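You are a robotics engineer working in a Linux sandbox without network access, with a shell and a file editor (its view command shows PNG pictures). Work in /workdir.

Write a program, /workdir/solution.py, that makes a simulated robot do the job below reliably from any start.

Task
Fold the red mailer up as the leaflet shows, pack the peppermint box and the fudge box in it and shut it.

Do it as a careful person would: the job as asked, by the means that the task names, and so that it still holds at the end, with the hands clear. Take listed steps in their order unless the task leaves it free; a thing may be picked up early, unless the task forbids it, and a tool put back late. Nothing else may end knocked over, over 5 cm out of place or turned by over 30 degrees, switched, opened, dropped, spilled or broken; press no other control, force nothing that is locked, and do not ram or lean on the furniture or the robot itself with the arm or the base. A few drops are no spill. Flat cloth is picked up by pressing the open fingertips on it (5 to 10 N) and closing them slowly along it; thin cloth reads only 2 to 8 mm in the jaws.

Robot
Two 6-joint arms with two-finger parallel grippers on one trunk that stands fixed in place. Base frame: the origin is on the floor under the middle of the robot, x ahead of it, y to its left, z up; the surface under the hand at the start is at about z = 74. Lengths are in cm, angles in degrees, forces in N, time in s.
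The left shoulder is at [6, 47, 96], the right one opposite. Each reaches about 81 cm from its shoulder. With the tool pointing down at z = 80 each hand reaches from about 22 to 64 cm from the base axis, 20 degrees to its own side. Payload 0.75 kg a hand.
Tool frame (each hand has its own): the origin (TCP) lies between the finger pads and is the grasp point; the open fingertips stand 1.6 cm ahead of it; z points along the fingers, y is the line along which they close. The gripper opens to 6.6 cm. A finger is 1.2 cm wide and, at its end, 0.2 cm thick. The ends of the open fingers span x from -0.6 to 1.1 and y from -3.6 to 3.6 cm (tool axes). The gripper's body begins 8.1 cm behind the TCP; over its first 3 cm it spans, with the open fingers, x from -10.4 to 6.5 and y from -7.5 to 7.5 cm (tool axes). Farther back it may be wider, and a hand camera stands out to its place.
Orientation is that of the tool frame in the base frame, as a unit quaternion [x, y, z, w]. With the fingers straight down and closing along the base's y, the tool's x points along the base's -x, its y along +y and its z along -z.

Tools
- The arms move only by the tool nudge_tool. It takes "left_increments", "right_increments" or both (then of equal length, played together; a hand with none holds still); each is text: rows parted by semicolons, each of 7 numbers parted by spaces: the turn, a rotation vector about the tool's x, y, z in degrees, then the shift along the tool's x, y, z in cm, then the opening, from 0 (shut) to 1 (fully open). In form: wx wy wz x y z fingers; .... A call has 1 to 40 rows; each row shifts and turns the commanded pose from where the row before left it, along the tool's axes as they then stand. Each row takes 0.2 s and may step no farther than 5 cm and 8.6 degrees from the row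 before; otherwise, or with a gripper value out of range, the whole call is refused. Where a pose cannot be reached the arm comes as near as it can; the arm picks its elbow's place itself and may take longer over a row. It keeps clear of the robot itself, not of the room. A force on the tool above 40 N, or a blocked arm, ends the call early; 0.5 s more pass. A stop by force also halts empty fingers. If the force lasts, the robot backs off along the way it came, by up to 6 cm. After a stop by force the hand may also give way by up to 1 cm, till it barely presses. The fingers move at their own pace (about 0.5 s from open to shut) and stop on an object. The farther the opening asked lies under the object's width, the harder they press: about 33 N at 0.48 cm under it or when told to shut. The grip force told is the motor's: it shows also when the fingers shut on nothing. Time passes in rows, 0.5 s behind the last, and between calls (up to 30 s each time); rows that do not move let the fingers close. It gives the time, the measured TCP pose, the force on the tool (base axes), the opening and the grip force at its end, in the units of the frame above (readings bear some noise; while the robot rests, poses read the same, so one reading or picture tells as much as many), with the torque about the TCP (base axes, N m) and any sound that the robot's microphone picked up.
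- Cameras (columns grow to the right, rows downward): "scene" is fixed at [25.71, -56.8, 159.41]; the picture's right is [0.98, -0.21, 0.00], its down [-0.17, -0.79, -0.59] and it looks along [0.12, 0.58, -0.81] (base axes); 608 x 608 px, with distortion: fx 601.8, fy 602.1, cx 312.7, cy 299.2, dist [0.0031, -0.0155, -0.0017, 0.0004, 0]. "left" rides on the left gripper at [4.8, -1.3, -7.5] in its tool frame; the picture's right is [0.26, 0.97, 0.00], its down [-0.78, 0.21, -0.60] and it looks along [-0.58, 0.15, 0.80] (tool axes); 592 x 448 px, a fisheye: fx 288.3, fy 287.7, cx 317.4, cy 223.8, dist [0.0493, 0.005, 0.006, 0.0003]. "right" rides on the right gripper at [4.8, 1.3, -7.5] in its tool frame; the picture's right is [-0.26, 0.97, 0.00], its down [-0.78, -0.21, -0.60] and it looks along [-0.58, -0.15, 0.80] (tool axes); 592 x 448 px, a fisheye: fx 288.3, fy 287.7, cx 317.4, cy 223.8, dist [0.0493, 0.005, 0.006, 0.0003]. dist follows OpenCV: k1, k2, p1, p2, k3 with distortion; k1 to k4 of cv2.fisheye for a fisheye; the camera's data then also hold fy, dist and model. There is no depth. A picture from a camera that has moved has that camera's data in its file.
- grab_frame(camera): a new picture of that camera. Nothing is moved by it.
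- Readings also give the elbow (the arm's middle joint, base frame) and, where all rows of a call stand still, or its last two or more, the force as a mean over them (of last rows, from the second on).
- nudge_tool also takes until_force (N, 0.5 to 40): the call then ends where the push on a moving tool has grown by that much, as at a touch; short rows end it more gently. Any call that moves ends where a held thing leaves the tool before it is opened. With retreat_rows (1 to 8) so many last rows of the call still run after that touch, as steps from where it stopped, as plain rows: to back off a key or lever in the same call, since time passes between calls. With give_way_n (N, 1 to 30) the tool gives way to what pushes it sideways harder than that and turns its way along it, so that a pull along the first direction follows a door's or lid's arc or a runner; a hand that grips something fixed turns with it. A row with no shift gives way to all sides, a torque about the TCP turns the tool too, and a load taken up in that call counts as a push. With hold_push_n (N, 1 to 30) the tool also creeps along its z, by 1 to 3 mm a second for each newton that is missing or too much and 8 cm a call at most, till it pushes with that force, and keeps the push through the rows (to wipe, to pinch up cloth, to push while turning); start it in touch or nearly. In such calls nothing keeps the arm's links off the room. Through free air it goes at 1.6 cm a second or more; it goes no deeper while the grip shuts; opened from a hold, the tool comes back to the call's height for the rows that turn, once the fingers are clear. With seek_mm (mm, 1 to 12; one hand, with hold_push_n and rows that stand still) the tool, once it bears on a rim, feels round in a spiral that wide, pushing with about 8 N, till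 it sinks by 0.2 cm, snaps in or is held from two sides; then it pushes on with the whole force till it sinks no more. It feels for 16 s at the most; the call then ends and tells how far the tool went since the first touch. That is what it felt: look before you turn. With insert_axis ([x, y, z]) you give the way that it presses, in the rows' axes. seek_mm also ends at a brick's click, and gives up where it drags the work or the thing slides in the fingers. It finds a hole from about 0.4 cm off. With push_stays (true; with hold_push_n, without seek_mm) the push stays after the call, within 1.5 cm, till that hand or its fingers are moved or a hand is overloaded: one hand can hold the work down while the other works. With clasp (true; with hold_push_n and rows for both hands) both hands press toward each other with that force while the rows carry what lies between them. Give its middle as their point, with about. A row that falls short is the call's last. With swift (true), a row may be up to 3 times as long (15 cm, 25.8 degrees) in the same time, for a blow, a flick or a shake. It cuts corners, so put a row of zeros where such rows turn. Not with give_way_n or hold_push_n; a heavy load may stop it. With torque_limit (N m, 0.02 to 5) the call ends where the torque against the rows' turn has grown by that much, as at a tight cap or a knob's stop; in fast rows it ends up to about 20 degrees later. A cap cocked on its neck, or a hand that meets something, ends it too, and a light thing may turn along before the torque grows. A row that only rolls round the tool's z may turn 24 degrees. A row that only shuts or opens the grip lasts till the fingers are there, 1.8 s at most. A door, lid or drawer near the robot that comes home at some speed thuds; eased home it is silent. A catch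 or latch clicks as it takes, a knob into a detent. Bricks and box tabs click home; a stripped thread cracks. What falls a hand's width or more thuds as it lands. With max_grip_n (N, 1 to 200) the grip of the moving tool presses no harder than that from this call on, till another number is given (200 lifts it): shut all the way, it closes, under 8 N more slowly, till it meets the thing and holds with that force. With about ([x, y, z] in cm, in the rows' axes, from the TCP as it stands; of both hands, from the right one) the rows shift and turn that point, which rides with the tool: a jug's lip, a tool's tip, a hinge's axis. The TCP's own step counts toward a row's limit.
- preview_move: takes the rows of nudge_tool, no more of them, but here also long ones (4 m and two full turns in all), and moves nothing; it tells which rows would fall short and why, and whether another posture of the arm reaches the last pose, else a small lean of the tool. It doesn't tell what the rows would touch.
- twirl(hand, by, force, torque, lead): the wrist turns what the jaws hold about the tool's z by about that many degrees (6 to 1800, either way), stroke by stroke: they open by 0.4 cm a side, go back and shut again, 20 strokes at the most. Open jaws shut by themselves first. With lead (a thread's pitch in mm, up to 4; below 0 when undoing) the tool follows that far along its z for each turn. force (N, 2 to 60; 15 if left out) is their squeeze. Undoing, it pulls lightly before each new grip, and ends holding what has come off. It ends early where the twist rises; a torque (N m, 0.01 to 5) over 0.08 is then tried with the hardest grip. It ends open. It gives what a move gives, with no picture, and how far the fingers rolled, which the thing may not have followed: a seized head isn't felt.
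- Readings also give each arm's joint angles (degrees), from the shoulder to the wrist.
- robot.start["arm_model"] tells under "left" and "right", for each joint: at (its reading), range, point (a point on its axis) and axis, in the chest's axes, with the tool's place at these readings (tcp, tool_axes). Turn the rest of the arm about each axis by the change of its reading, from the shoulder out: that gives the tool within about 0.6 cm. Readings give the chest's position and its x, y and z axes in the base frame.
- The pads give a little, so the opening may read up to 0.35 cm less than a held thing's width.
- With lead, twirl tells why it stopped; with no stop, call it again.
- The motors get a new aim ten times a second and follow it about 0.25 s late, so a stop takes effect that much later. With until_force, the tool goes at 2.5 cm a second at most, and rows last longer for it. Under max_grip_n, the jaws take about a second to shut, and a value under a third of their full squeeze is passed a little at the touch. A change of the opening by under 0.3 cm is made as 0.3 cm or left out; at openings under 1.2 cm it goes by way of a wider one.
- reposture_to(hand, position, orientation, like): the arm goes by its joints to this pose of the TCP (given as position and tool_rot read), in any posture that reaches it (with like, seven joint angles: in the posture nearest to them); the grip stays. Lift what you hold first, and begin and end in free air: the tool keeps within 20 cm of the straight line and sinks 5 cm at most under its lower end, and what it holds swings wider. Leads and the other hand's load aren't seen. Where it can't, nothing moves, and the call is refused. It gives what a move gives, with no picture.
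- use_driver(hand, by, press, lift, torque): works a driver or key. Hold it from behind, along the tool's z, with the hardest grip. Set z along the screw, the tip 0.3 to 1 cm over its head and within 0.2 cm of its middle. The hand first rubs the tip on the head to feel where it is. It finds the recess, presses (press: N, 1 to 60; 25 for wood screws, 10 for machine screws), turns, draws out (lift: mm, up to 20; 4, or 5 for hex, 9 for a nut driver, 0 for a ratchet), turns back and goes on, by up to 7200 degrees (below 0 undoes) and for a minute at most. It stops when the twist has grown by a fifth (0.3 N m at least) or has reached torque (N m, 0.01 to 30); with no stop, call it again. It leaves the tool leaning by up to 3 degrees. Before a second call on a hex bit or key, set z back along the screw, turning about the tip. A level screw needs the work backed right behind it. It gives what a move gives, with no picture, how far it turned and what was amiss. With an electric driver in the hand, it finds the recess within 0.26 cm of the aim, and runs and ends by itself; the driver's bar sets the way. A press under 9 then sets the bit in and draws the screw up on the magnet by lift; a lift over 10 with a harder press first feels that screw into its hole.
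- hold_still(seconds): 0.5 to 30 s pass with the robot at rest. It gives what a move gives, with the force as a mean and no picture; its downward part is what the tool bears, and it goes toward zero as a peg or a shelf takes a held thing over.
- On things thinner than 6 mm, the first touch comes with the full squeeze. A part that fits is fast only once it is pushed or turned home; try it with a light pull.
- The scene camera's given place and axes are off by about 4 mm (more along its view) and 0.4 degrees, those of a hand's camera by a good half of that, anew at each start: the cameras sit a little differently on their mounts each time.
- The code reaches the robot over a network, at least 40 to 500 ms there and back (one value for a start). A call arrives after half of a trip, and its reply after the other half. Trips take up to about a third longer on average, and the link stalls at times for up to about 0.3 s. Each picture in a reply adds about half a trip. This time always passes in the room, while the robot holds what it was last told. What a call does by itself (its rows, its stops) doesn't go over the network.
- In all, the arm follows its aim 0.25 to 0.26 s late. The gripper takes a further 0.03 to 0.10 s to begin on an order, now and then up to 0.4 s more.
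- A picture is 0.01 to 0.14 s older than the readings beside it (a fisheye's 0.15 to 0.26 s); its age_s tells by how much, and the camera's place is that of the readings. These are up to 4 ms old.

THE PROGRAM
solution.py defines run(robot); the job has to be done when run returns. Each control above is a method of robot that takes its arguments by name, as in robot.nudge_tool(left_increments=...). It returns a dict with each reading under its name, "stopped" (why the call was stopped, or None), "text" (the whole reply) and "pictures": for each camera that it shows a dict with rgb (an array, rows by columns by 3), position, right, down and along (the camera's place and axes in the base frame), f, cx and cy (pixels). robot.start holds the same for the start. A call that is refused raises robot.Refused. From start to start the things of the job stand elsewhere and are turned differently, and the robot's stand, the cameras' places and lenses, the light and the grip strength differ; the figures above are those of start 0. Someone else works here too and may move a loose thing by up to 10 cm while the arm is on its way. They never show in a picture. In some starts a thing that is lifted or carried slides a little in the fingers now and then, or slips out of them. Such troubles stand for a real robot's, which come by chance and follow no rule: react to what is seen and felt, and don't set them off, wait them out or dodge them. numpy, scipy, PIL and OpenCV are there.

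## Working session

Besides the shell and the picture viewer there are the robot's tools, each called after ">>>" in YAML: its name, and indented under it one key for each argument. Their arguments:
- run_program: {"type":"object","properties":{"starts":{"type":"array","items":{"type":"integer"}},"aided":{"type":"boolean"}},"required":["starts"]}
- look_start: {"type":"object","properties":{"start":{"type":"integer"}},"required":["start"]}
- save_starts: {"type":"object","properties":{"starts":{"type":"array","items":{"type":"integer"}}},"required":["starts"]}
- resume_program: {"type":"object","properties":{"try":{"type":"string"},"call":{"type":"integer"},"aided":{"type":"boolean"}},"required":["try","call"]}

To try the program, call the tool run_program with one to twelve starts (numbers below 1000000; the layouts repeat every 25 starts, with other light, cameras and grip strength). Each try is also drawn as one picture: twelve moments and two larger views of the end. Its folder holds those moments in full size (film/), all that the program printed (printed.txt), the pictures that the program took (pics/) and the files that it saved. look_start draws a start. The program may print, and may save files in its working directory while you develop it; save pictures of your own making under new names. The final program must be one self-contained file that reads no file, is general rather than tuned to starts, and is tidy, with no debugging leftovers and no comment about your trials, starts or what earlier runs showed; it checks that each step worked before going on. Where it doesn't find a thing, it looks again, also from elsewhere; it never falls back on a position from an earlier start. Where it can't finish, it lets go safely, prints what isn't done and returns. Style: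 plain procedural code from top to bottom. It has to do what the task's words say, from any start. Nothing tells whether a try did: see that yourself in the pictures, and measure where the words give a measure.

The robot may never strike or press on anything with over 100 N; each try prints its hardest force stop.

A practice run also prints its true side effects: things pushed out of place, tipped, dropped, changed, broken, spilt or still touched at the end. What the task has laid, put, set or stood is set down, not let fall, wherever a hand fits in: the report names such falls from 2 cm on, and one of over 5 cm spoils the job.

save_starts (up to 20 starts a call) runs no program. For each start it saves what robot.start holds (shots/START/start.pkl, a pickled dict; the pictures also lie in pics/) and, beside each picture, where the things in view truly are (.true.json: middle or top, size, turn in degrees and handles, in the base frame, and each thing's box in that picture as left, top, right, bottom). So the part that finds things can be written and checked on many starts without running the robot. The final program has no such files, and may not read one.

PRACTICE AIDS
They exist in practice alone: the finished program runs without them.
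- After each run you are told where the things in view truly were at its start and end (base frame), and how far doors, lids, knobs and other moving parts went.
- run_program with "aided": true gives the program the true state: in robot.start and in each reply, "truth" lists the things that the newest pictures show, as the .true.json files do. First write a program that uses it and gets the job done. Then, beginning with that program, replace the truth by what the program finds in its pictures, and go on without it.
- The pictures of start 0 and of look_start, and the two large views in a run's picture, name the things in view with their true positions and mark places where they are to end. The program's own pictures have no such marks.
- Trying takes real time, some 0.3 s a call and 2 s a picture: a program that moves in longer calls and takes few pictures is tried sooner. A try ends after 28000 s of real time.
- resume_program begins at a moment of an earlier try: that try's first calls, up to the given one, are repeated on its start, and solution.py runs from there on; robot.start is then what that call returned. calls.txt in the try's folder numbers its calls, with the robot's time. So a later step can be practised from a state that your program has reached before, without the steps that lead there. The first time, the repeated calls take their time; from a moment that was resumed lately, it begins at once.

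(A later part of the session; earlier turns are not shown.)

```bash
cd /workdir && ls && ls src && cat mk.sh lg.sh && cat exp.py
```

```text
exp.py
fits.pkl
kin.py
lg.sh
mk.sh
off.py
old
pics
poses.pkl
rect.py
runs
shots
solution.py
src
start0
t.py
t2.py
vis.py
a_kin.py
b_move.py
c_see.py
d_survey.py
dev.py
e_hold.py
f_fold.py
#!/bin/bash
cd /workdir; cat src/[a-z]_*.py src/dev.py $1 > solution.py; python3 -c "import solution"
#!/bin/bash
cd /workdir; n=$(ls runs | tail -1 | cut -c1-3); for d in runs/${n}_*; do echo "# $d"; cat $d/log.txt; done
def first_drag():
    x,y,a=mailer_place()
    bring_to(A([min(x-1.5,30),np.clip(y,-3,3),0]),8.5,12.3)
def back1(): raise_back('left')
def drag2():
    cr=['back','lid','left wing']
    locate(-2,cr)
    bring_to(A([36,0,0]),-1,14,cr)
def back2(): crease_back('left')
def run(robot): stages(robot,[survey,first_drag,back1,drag2,back2])
```

```bash
cd /workdir && cat src/a_kin.py src/b_move.py
```

```text
import cv2
import numpy as np
from scipy.ndimage import map_coordinates
from scipy.spatial.transform import Rotation as Rot

A = np.array
RAD = np.pi / 180
HANDS = ('left', 'right')
SIDE = {'left': 1, 'right': -1}
S = {}


class Trouble(Exception):
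    """A step that could not be done."""


# ---------------------------------------------------------------- arm geometry
UPPER, FORE, WRIST, BEND = 30.594, 30.0, 19.95, np.arctan2(6, 30)
TIP, JAW = 1.6, 3.3


def unit(v):
    return A(v, float) / np.linalg.norm(v)


def rx(a):
    return A([[1, 0, 0], [0, np.cos(a), -np.sin(a)], [0, np.sin(a), np.cos(a)]])


def ry(a):
    return A([[np.cos(a), 0, np.sin(a)], [0, 1, 0], [-np.sin(a), 0, np.cos(a)]])


def rz(a):
    return A([[np.cos(a), -np.sin(a), 0], [np.sin(a), np.cos(a), 0], [0, 0, 1]])


def turn_of(R):
    return Rot.from_matrix(R).as_rotvec()


def turned(w):
    return Rot.from_rotvec(w).as_matrix()


def chain(hand, q):
    """TCP, tool axes, and a point and the axis of each joint."""
    s, shoulder = SIDE[hand], S['shoulder'][hand]
    R1 = rz(-s * q[0])
    elbow = shoulder + UPPER * (R1 @ ry(q[1] + BEND))[:, 2]
    R3 = R1 @ ry(q[1] + q[2])
    wrist = elbow + FORE * R3[:, 2]
    R4 = R3 @ rz(-s * q[3])
    R = R4 @ ry(q[4]) @ rz(-s * q[5])
    points = A([shoulder, shoulder, elbow, wrist, wrist, wrist])
    axes = A([[0, 0, -s], R1[:, 1], R1[:, 1], -s * R3[:, 2], R4[:, 1], -s * R[:, 2]])
    return wrist + WRIST * R[:, 2], R, points, axes


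def jacobian(hand, q, point):
    points, axes = chain(hand, q)[2:]
    return np.vstack([np.cross(axes, point - points).T, axes.T])


def joints_for(hand, p, R):
    """Joint angles for a TCP pose, elbow up and wrist bent forward."""
    s = SIDE[hand]
    w = p - WRIST * R[:, 2] - S['shoulder'][hand]
    d = np.linalg.norm(w)
    if d > UPPER + FORE - 0.2:
        raise Trouble('a place is out of reach of the %s hand' % hand)
    swing, slope = np.arctan2(w[1], w[0]), np.arctan2(np.hypot(w[0], w[1]), w[2])
    upper = slope - np.arccos((UPPER ** 2 + d * d - FORE ** 2) / (2 * UPPER * d))
    fore = slope + np.arccos((FORE ** 2 + d * d - UPPER ** 2) / (2 * FORE * d))
    W = (rz(swing) @ ry(fore)).T @ R
    return A([-s * swing, upper - BEND, fore - upper + BEND, -s * np.arctan2(W[1, 2], W[0, 2]),
              np.arccos(np.clip(W[2, 2], -1, 1)), -s * np.arctan2(W[2, 1], -W[2, 0])])


# ---------------------------------------------------------------- moving
# A stance is (point between the fingertips, tool axes, opening, push) in the mailer's frame:
# origin under the middle of its floor, u toward the lid, v to the left, z up.
STIFFNESS = A([280, 430, 700, 90, 180, 50]) / RAD
LOWEST, HIGHEST = A([-170, -100, 5, -170, 7, -170]) * RAD, A([170, 68, 172, 170, 122, 170]) * RAD
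LAG_UP = A([0.2, 0.7, 0.5, 0.2, 0.25, 0.2]) * RAD
LAG_DOWN = A([-0.2, -1.15, -0.55, -0.3, -0.28, -0.15]) * RAD


def read_pose(hand):
    r = S['reading']
    return A(r[hand + '_position'], float), Rot.from_quat(r[hand + '_tool_rot']).as_matrix()


def read_joints(hand):
    return joints_for(hand, *read_pose(hand))


def set_up(robot):
    start = robot.start
    S.update(robot=robot, reading=dict(start), origin=A([0., 0, 74]), axes=np.eye(3), shoulder={}, arm={},
             scene_shift=np.zeros(6), fold=dict.fromkeys(PANELS, 0))
    for hand in HANDS:
        S['shoulder'][hand] = A(start['arm_model'][hand]['point'][1]) + np.round(start['chest position'], 1)
        S['arm'][hand] = dict(offset=np.zeros(6), mount=np.zeros(6), up=LAG_UP.copy(), down=LAG_DOWN.copy(),
                              opening=1.0)
    take_readings_as_aim()


def take_readings_as_aim():
    for hand in HANDS:
        S['arm'][hand].update(sent=read_pose(hand), aim=read_joints(hand), driven=read_joints(hand), way=np.zeros(6),
                              push=np.zeros(3))


def stance_of(hand, q):
    p, R = chain(hand, q + S['arm'][hand]['offset'])[:2]
    arm = S['arm'][hand]
    return S['axes'].T @ (p + TIP * R[:, 2] - S['origin']), S['axes'].T @ R, arm['opening'], arm['push']


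def where(hand):
    return stance_of(hand, read_joints(hand))


def aimed(hand):
    return stance_of(hand, S['arm'][hand]['aim'])


def motor_angles(hand, p, R):
    R = S['axes'] @ R
    q = joints_for(hand, S['origin'] + S['axes'] @ p - TIP * R[:, 2], R) - S['arm'][hand]['offset']
    if np.any(q < LOWEST) or np.any(q > HIGHEST):
        raise Trouble('the %s arm cannot take a posture: %s' % (hand, np.round(q / RAD)))
    return q


def row_to(hand, q, opening, push):
    """The row that takes the joints to q, led by their friction and by the wanted push."""
    arm = S['arm'][hand]
    p, R = chain(hand, q)[:2]
    bend = jacobian(hand, q, p + TIP * R[:, 2])[:3].T @ (S['axes'] @ push) / STIFFNESS
    arm['way'] = np.clip(arm['way'] + (q + bend - arm['driven']) / (0.06 * RAD), -1, 1)
    lead = arm['down'] + (arm['up'] - arm['down']) * (arm['way'] + 1) / 2
    p, R = chain(hand, q + lead + bend)[:2]
    p0, R0 = arm['sent']
    w, d = turn_of(R0.T @ R), R0.T @ (p - p0)
    w, d = w / max(1, np.linalg.norm(w) / (8.4 * RAD)), d / max(1, np.linalg.norm(d) / 4.9)
    arm.update(sent=(p0 + R0 @ d, R0 @ turned(w)), aim=q, driven=q + bend, opening=opening, push=push)
    return ' '.join('%.4f' % x for x in (*w / RAD, *d, opening))


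def send(rows, **options):
    """Plays rows; False if the robot stopped short."""
    count = len(next(iter(rows.values())))
    for first in range(0, count, 40):
        reply = S['robot'].nudge_tool(**{hand + '_increments': ';'.join(rows[hand][first:first + 40])
                                         for hand in rows}, **options)
        S['reading'].update(reply)
        if reply['stopped'] or 'out of reach' in reply['text']:
            note('stop', reply['stopped'] or [k for k in reply if 'reach' in k])
            take_readings_as_aim()
            return False
    return True


def move(step=2.5, squeeze=None, **paths):
    """Takes each named hand through its stances; paths of equal length run in step."""
    paths = {hand: [aimed(hand)] + (path if isinstance(path, list) else [path]) for hand, path in paths.items()}
    legs = max(len(path) for path in paths.values())
    rows = {hand: [] for hand in paths}
    for leg in range(1, legs):
        ends = {hand: (path[min(leg, len(path)) - 1], path[min(leg, len(path) - 1)]) for hand, path in paths.items()}
        n = int(np.ceil(max(max(np.linalg.norm(b[0] - a[0]) / step, np.linalg.norm(turn_of(a[1].T @ b[1])) / (6 * RAD),
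                                0.5) for a, b in ends.values()) - 1e-6))
        for hand, (a, b) in ends.items():
            for t in np.arange(1, n + 1) / n:
                q = motor_angles(hand, a[0] + t * (b[0] - a[0]), a[1] @ turned(t * turn_of(a[1].T @ b[1])))
                rows[hand].append(row_to(hand, q, a[2] + t * (b[2] - a[2]), a[3] + t * (b[3] - a[3])))
    return send(rows, **({} if squeeze is None else {'max_grip_n': squeeze}))


def settle(*hands, within=0.08, tries=3):
    """In free air: relearns each joint's lag and closes what is left of the way."""
    for attempt in range(tries + 1):
        rows = {}
        for hand in hands:
            arm, q = S['arm'][hand], read_joints(hand)
            miss = arm['aim'] - q
            lag = joints_for(hand, *arm['sent']) - q
            arm['up'] = np.where(arm['way'] > 0.99, arm['up'] + np.clip(lag - arm['up'], -0.01, 0.01) * 0.8, arm['up'])
            arm['down'] = np.where(arm['way'] < -0.99, arm['down'] + np.clip(lag - arm['down'], -0.01, 0.01) * 0.8,
                                   arm['down'])
            if np.linalg.norm(where(hand)[0] - aimed(hand)[0]) > within and attempt < tries:
                arm['way'] = np.where(np.abs(miss) > 0.04 * RAD, np.sign(miss), arm['way'] * 0.9)
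                rows[hand] = [row_to(hand, arm['aim'], arm['opening'], arm['push'])]
        if not rows:
            return
        send(rows)


def tool(z, y):
    """Tool axes with the fingers along z, closing as nearly along y as can be."""
    z = unit(z)
    y = unit(A(y) - z * (A(y) @ z))
    return np.stack([np.cross(y, z), y, z], 1)


def stance(point, R, opening=0.0, finger=0, push=(0, 0, 0)):
    """The stance that has the tip of one finger (+1, -1 along the tool's y; 0: between them) at point."""
    return A(point, float) - finger * JAW * opening * R[:, 1], R, opening, A(push, float)


def pressing(hand, push):
    """The stance that stays where the hand is and pushes."""
    return (*where(hand)[:3], A(push, float))


def wait(seconds):
    S['reading'].update(S['robot'].hold_still(seconds=seconds))
```

```bash
cd /workdir && cat src/c_see.py src/d_survey.py
```

```text
# ---------------------------------------------------------------- the mailer's shape
CARD = 0.3
FLOOR, WALL, EAR, SIDE_WALL, WING = 5.65, 6.31, 9.49, 9.82, 8.7


def both_halves(points):
    return points + [(u, -v) for u, v in points[::-1]]


def panel_table():
    """For each panel of the flat blank: its parent, a point of its crease, its outward direction, its outline."""
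    table = {'floor': (None, (0, 0), (1, 0), both_halves([(-FLOOR, SIDE_WALL), (FLOOR, SIDE_WALL)])),
             'front': ('floor', (-FLOOR, 0), (-1, 0), both_halves([(-11.97, 9.7), (-FLOOR, 9.7)])),
             'back': ('floor', (FLOOR, 0), (1, 0), both_halves([(FLOOR, 9.7), (11.96, 9.7)])),
             'lid': ('back', (11.96, 0), (1, 0), both_halves([(11.96, 8.9), (23, 8.9)])),
             'flap': ('lid', (23, 0), (1, 0),
                      both_halves([(23, 8.36), (26.75, 8.35), (27.56, 7.99), (28.48, 7.18), (28.8, 6.37)]))}
    ear = [(5.95, EAR), (5.95, 14.4), (6.3, 14.87), (10.17, 14.87), (11.57, 12.45), (11.76, 9.81), (11.76, EAR)]
    wing = [(12.1, WING), (12.34, 9.82), (12.95, 11), (13.94, 12.2), (16.82, 14.25), (20.44, 14.23), (22.41, WING)]
    for hand, s in SIDE.items():
        for name, parent, crease, outline in (
                ('front ear', 'front', EAR, [(-u, v) for u, v in ear]), ('back ear', 'back', EAR, ear),
                ('wing', 'lid', WING, wing),
                ('outer', 'floor', SIDE_WALL, [(-5.84, SIDE_WALL), (-5.81, 16.13), (5.81, 16.13), (5.84, SIDE_WALL)]),
                ('top', hand + ' outer', 16.13, [(-5.42, 16.13), (-5.4, 16.8), (5.4, 16.8), (5.42, 16.13)]),
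                ('inner', hand + ' top', 16.8, [(-5.38, 16.8), (-5.12, 23.07), (5.12, 23.07), (5.38, 16.8)])):
            table[hand + ' ' + name] = parent, (0, s * crease), (0, s), [(u, s * v) for u, v in outline]
    return table


def rim_of(outline):
    """Points round a panel's two faces, and the rim's direction at each."""
    points, ways = [], []
    for a, b in zip(A(outline), np.roll(outline, -1, 0)):
        n = int(np.linalg.norm(b - a) / 0.5) + 1
        points += [a + (b - a) * i / n for i in range(n)]
        ways += [unit(b - a) * (0 < i < n and n > 2) for i in range(n)]
    return (A([[*p, z] for z in (0, CARD) for p in points]), A([[*w, 0] for z in (0, CARD) for w in ways]))


PANELS = panel_table()
RIMS = {name: rim_of(PANELS[name][3]) for name in PANELS}


def panel_frames(fold):
    """Turn and shift of each panel from its place in the flat blank, for crease angles in degrees."""
    frames = {None: (np.eye(3), np.zeros(3))}
    for name, (parent, crease, outward, _) in PANELS.items():
        R0, t0 = frames[parent]
        R, pivot = turned(A([outward[1], -outward[0], 0]) * fold.get(name, 0) * RAD), A([*crease, CARD / 2])
        frames[name] = R0 @ R, t0 + R0 @ (pivot - R @ pivot)
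    return frames


def on_panel(name, point, **changed):
    """Where a point of the flat blank is, with the creases as known or as changed."""
    R, t = panel_frames({**S['fold'], **changed})[name]
    return R @ A(point, float) + t


def rim_points(fold):
    frames = panel_frames(fold)
    return (np.vstack([points @ frames[name][0].T + frames[name][1] for name, (points, _) in RIMS.items()]),
            np.vstack([ways @ frames[name][0].T for name, (_, ways) in RIMS.items()]))


def place_mailer(x, y, angle):
    S['origin'], S['axes'] = A([x, y, S['origin'][2]]), rz(angle)


def mailer_place():
    return A([*S['origin'][:2], np.arctan2(S['axes'][1, 0], S['axes'][0, 0])])


# ---------------------------------------------------------------- seeing
def pixels(cam, q):
    """Picture places of points given in the camera's axes."""
    d = cam['dist']
    if cam['model'] == 'fisheye':
        r = np.hypot(q[..., 0], q[..., 1]) + 1e-9
        a = np.arctan2(r, q[..., 2])
        b = np.minimum(a, 1.5) ** 2
        k = a * (1 + b * (d[0] + b * (d[1] + b * (d[2] + b * d[3])))) / r
        x, y = q[..., 0] * k, q[..., 1] * k
    else:
        x, y = q[..., 0] / q[..., 2], q[..., 1] / q[..., 2]
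        r2 = np.minimum(x * x + y * y, 2)
        k = 1 + d[0] * r2 + d[1] * r2 ** 2 + d[4] * r2 ** 3
        x, y = x * k + 2 * d[2] * x * y + d[3] * (r2 + 2 * x * x), y * k + d[2] * (r2 + 2 * y * y) + 2 * d[3] * x * y
    return np.stack([cam['f'] * x + cam['cx'], cam['fy'] * y + cam['cy']], -1)


def camera_pose(view):
    """Where the camera truly was, in the base frame, by the calibration so far."""
    p = A(view['position'], float)
    R = Rot.from_matrix(np.stack([view['right'], view['down'], view['along']], 1)).as_matrix()
    if view['name'] == 'scene':
        shift = S['scene_shift']
        return p + shift[:3], turned(shift[3:]) @ R
    arm = S['arm'][view['name']]
    p0, R0 = chain(view['name'], view['q'])[:2]
    p1, R1 = chain(view['name'], view['q'] + arm['offset'])[:2]
    p, R = p1 + R1 @ R0.T @ (p - p0), R1 @ R0.T @ R
    return p + R @ arm['mount'][:3], R @ turned(arm['mount'][3:])


def camera_at_mailer(view):
    p, R = camera_pose(view)
    return S['axes'].T @ (p - S['origin']), S['axes'].T @ R


def prepared(picture, name):
    """The picture with maps of what is red and of what is too light to be the robot."""
    view = dict(picture, name=name, q=None if name == 'scene' else read_joints(name))
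    rgb = view['rgb'].astype(np.float32)
    view['red'] = cv2.GaussianBlur((rgb[..., 0] - np.maximum(rgb[..., 1], 0.9 * rgb[..., 2])) / (rgb[..., 0] + 25),
                                   (0, 0), 0.7)
    grey, card = rgb.mean(2), view['red'] > 0.35
    view['light'] = (grey > 0.75 * (np.median(grey[card]) if card.any() else 70)).astype(np.float32)
    view['votes'] = np.where(view['red'] > 0.33, 1, -view['light'] * (view['red'] < 0.25))
    return view


def look(*names):
    wait(0.5)
    views = []
    for name in names:
        reply = S['robot'].grab_frame(camera=name)
        note_picture(reply)
        views.append(prepared(reply['pictures'][name], name))
    return views


def sample(image, uv):
    return map_coordinates(image, [uv[..., 1], uv[..., 0]], order=1, mode='constant', cval=np.nan)


def find_blank(views):
    """Slides the flat blank's shape over a plan of what is red; returns how well it fits."""
    cell = 0.5
    X, Y = np.meshgrid(np.arange(-10, 90, cell), np.arange(-60, 60, cell), indexing='ij')
    table = np.stack([X, Y, np.full(X.shape, S['origin'][2] + CARD)], -1)
    votes = np.zeros(X.shape, np.float32)
    for view in views:
        p, R = camera_pose(view)
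        q = (table - p) @ R
        votes += (q[..., 2] > 1) * np.nan_to_num(sample(view['votes'], pixels(view, q)))
    votes = np.clip(votes, -1, 1)
    best = (-np.inf,)
    for angle in np.arange(-180, 180, 3) * RAD:
        shape = np.zeros((133, 133), np.float32)
        for panel in PANELS.values():
            cv2.fillPoly(shape, [np.round((panel[3] @ rz(angle)[:2, :2].T)[:, ::-1] / cell + 66).astype(np.int32)], 1)
        shape = 2 * shape - cv2.dilate(shape, np.ones((9, 9)))
        score = cv2.matchTemplate(votes, shape, cv2.TM_CCORR) / np.abs(shape).sum()
        i, j = np.unravel_index(score.argmax(), score.shape)
        best = max(best, (score[i, j], X[i + 66, 0], Y[0, j + 66], angle))
    place_mailer(*best[1:])
    return best[0]


def drawn(view, uv):
    """The mailer's shape in the picture, from the picture places of its rim points."""
    mask, first = np.zeros(view['red'].shape, np.uint8), 0
    for points, _ in RIMS.values():
        under, over = np.round(uv[first:first + len(points)] * 16).astype(np.int32).reshape(2, -1, 2)
        first += len(points)
        for shape in ([under], [over], [under, over]):
            cv2.fillPoly(mask, shape, 1, shift=4)
    return mask.astype(np.float32)


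def red_edges(view, p, R, reach):
    """Rim points that stand against the background, where red ends near each, and the edge's normal."""
    points, ways = rim_points(S['fold'])
    uv = pixels(view, (points - p) @ R)
    mask = drawn(view, uv)
    along = pixels(view, (points + 0.05 * ways - p) @ R) - uv
    n = along[:, ::-1] * [1, -1] / (np.linalg.norm(along, axis=1)[:, None] + 1e-9)
    n *= np.sign(sample(mask, uv - 2 * n) - sample(mask, uv + 2 * n))[:, None]
    n = np.nan_to_num(n)
    chosen = np.flatnonzero((sample(mask, uv + 1.5 * n) < 0.3) & (sample(mask, uv + 5 * n) < 0.1)
                            & (sample(mask, uv - 4 * n) > 0.9))
    uv, n = uv[chosen], n[chosen]
    s = np.arange(-reach - 3, reach + 3.01, 0.5)
    lines = uv[:, None] + s[None, :, None] * n[:, None]
    red, light = sample(view['red'], lines), np.nan_to_num(sample(view['light'], lines))
    drop = np.nan_to_num(red[:, :-8] - red[:, 8:]) * (light[:, 8:] > 0.5) * (np.nan_to_num(red[:, :-8]) > 0.3)
    i, j = np.arange(len(uv)), np.argmax(drop * (1 - 0.3 * np.abs(s[4:-4]) / (reach + 3)), 1)
    near = red[i[:, None], np.clip(j[:, None] + np.arange(-1, 10), 0, len(s) - 1)]
    share = np.clip((near - near[:, -1:]) / (near[:, :1] - near[:, -1:] + 1e-9), 0, 1)
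    offset = s[j + 4] - 2.75 + 0.5 * share.sum(1)
    found = (drop[i, j] > 0.2) & np.isfinite(offset)
    return chosen[found], (uv + np.nan_to_num(offset)[:, None] * n)[found], n[found]


def edge_misses(view, p, R, points):
    chosen, uv, n = view['edges']
    return ((pixels(view, (points[chosen] - p) @ R) - uv) * n).sum(1)


def robust_fit(misses, x, spread, scale, rounds=4):
    """Gauss-Newton on misses(x), blind to misses far over scale, with x held near 0 by its spread."""
    prior = np.diag(1 / A(spread) ** 2)
    for _ in range(rounds):
        r = misses(x)
        J = np.stack([(misses(x + 1e-5 * e) - r) / 1e-5 for e in np.eye(len(x))], 1)
        w = 1 / (1 + (r / scale) ** 2) / scale ** 2
        x = x - np.linalg.solve(J.T @ (J * w[:, None]) + prior, J.T @ (w * r) + prior @ x)
    return x


def match_blank(view):
    """Fits the camera's pose to the flat blank and keeps the edges that agree; False if too few do."""
    p, R = camera_at_mailer(view)
    points, x = rim_points(S['fold'])[0], np.zeros(6)

    def misses(x):
        return edge_misses(view, p + x[:3], turned(x[3:]) @ R, points)
    for reach in (36, 30, 20, 12, 8, 5, 3, 3):
        view['edges'] = red_edges(view, p + x[:3], turned(x[3:]) @ R, reach)
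        if len(view['edges'][0]) < 30:
            return False
        x = robust_fit(misses, x, [1.5, 1.5, 1, 0.06, 0.06, 0.06], reach / 4)
    close = np.abs(misses(x)) < 0.8
    view['edges'] = [column[close] for column in view['edges']]
    return close.sum() >= 70 and close.mean() > 0.7


def calibrate(groups):
    """Fits joint offsets, camera mounts and the blank's place in each group of views."""
    places, points = A([place for place, views in groups]), rim_points(S['fold'])[0]

    def misses(x):
        for i, hand in enumerate(HANDS):
            S['arm'][hand].update(offset=x[12 * i:12 * i + 6], mount=x[12 * i + 6:12 * i + 12])
        S['scene_shift'] = x[24:30]
        result = []
        for place, (_, views) in zip(places + x[30:].reshape(-1, 3), groups):
            place_mailer(*place)
            result += [edge_misses(view, *camera_at_mailer(view), points) for view in views]
        return np.concatenate(result)
    arm = [0.7 * RAD] * 3 + [2 * RAD] * 3 + [0.2] * 3 + [0.2 * RAD] * 3
    spread = arm + arm + [0.6] * 3 + [0.4 * RAD] * 3 + [5, 5, 0.2] * len(groups)
    x = np.zeros(len(spread))
    for scale in (20, 5, 1.5):
        x = robust_fit(misses, x, A(spread) / 4, scale, rounds=2)
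    return np.median(np.abs(misses(x)))


def overlap(views, fold):
    """How much red, less background, the mailer's shape covers with these crease angles."""
    points, score = rim_points(fold)[0], 0
    for view in views:
        p, R = camera_at_mailer(view)
        score += (drawn(view, pixels(view, (points - p) @ R)) * view['votes']).sum()
    return score


def scan(views, name, angles):
    """Sets a crease to the angle that suits the pictures best."""
    S['fold'][name] = max(angles, key=lambda angle: overlap(views, {**S['fold'], name: angle}))


def fit_mailer(views, creases=(), reaches=(24, 16, 10, 6, 4, 3)):
    """Fits the mailer's place and the named creases to the pictures; returns the share of edges that agree."""
    place, fold = mailer_place(), dict(S['fold'])
    cameras = [camera_pose(view) for view in views]

    def misses(x):
        place_mailer(*(place + x[:3]))
        S['fold'].update({name: fold[name] + change / RAD for name, change in zip(creases, x[3:])})
        points = rim_points(S['fold'])[0] @ S['axes'].T + S['origin']
        return np.concatenate([edge_misses(view, *camera, points) for view, camera in zip(views, cameras)])
    x = np.zeros(3 + len(creases))
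    for reach in reaches:
        for view in views:
            view['edges'] = red_edges(view, *camera_at_mailer(view), reach)
        x = robust_fit(misses, x, [0.4, 0.4, 0.03] + [0.06] * len(creases), max(reach / 4, 1.2), rounds=3)
        close = np.abs(misses(x)) < 2
    return close.sum() / (len(close) + 10)


# ---------------------------------------------------------------- finding the mailer
def leaning(hand, lean, swing=0, roll=0):
    """Tool axes leaning in from the hand's own side, swung forward about z and rolled about the fingers."""
    s = SIDE[hand]
    return rz(s * swing * RAD) @ rx(-s * lean * RAD) @ np.diag([-1., 1, -1]) @ rz(-s * roll * RAD)


def survey():
    views = [prepared(picture, name) for name, picture in S['robot'].start['pictures'].items()]
    note('find', find_blank(views), mailer_place())
    views = []
    for u, v, z, lean, swing, roll in ((0, 13, 22, 15, 0, 0), (6, 12, 12, 25, 25, 40), (-2, 14, 9, 20, -10, 90),
                                       (2, 18, 8, 45, -25, 30), (9, 16, 10, 20, 0, -25), (0, 10, 11, 15, 60, 0),
                                       (1, 14, 14, 40, -30, 80)):
        centre = S['axes'] @ [u, 0, 0]
        move(**{hand: stance(S['axes'].T @ (centre + [0, SIDE[hand] * v, z]), S['axes'].T @ leaning(hand, lean, swing, roll), 1)
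                for hand in HANDS}, step=3.5)
        settle(*HANDS, tries=0)
        views += [view for view in look(*HANDS) if match_blank(view)]
    views += [view for view in look('scene') if match_blank(view)]
    keep('survey', views)
    note('calibrated', [len(v['edges'][0]) for v in views], calibrate([(mailer_place(), views)]), mailer_place() / [1, 1, RAD], [S['arm'][h]['offset'] / RAD for h in HANDS])
```

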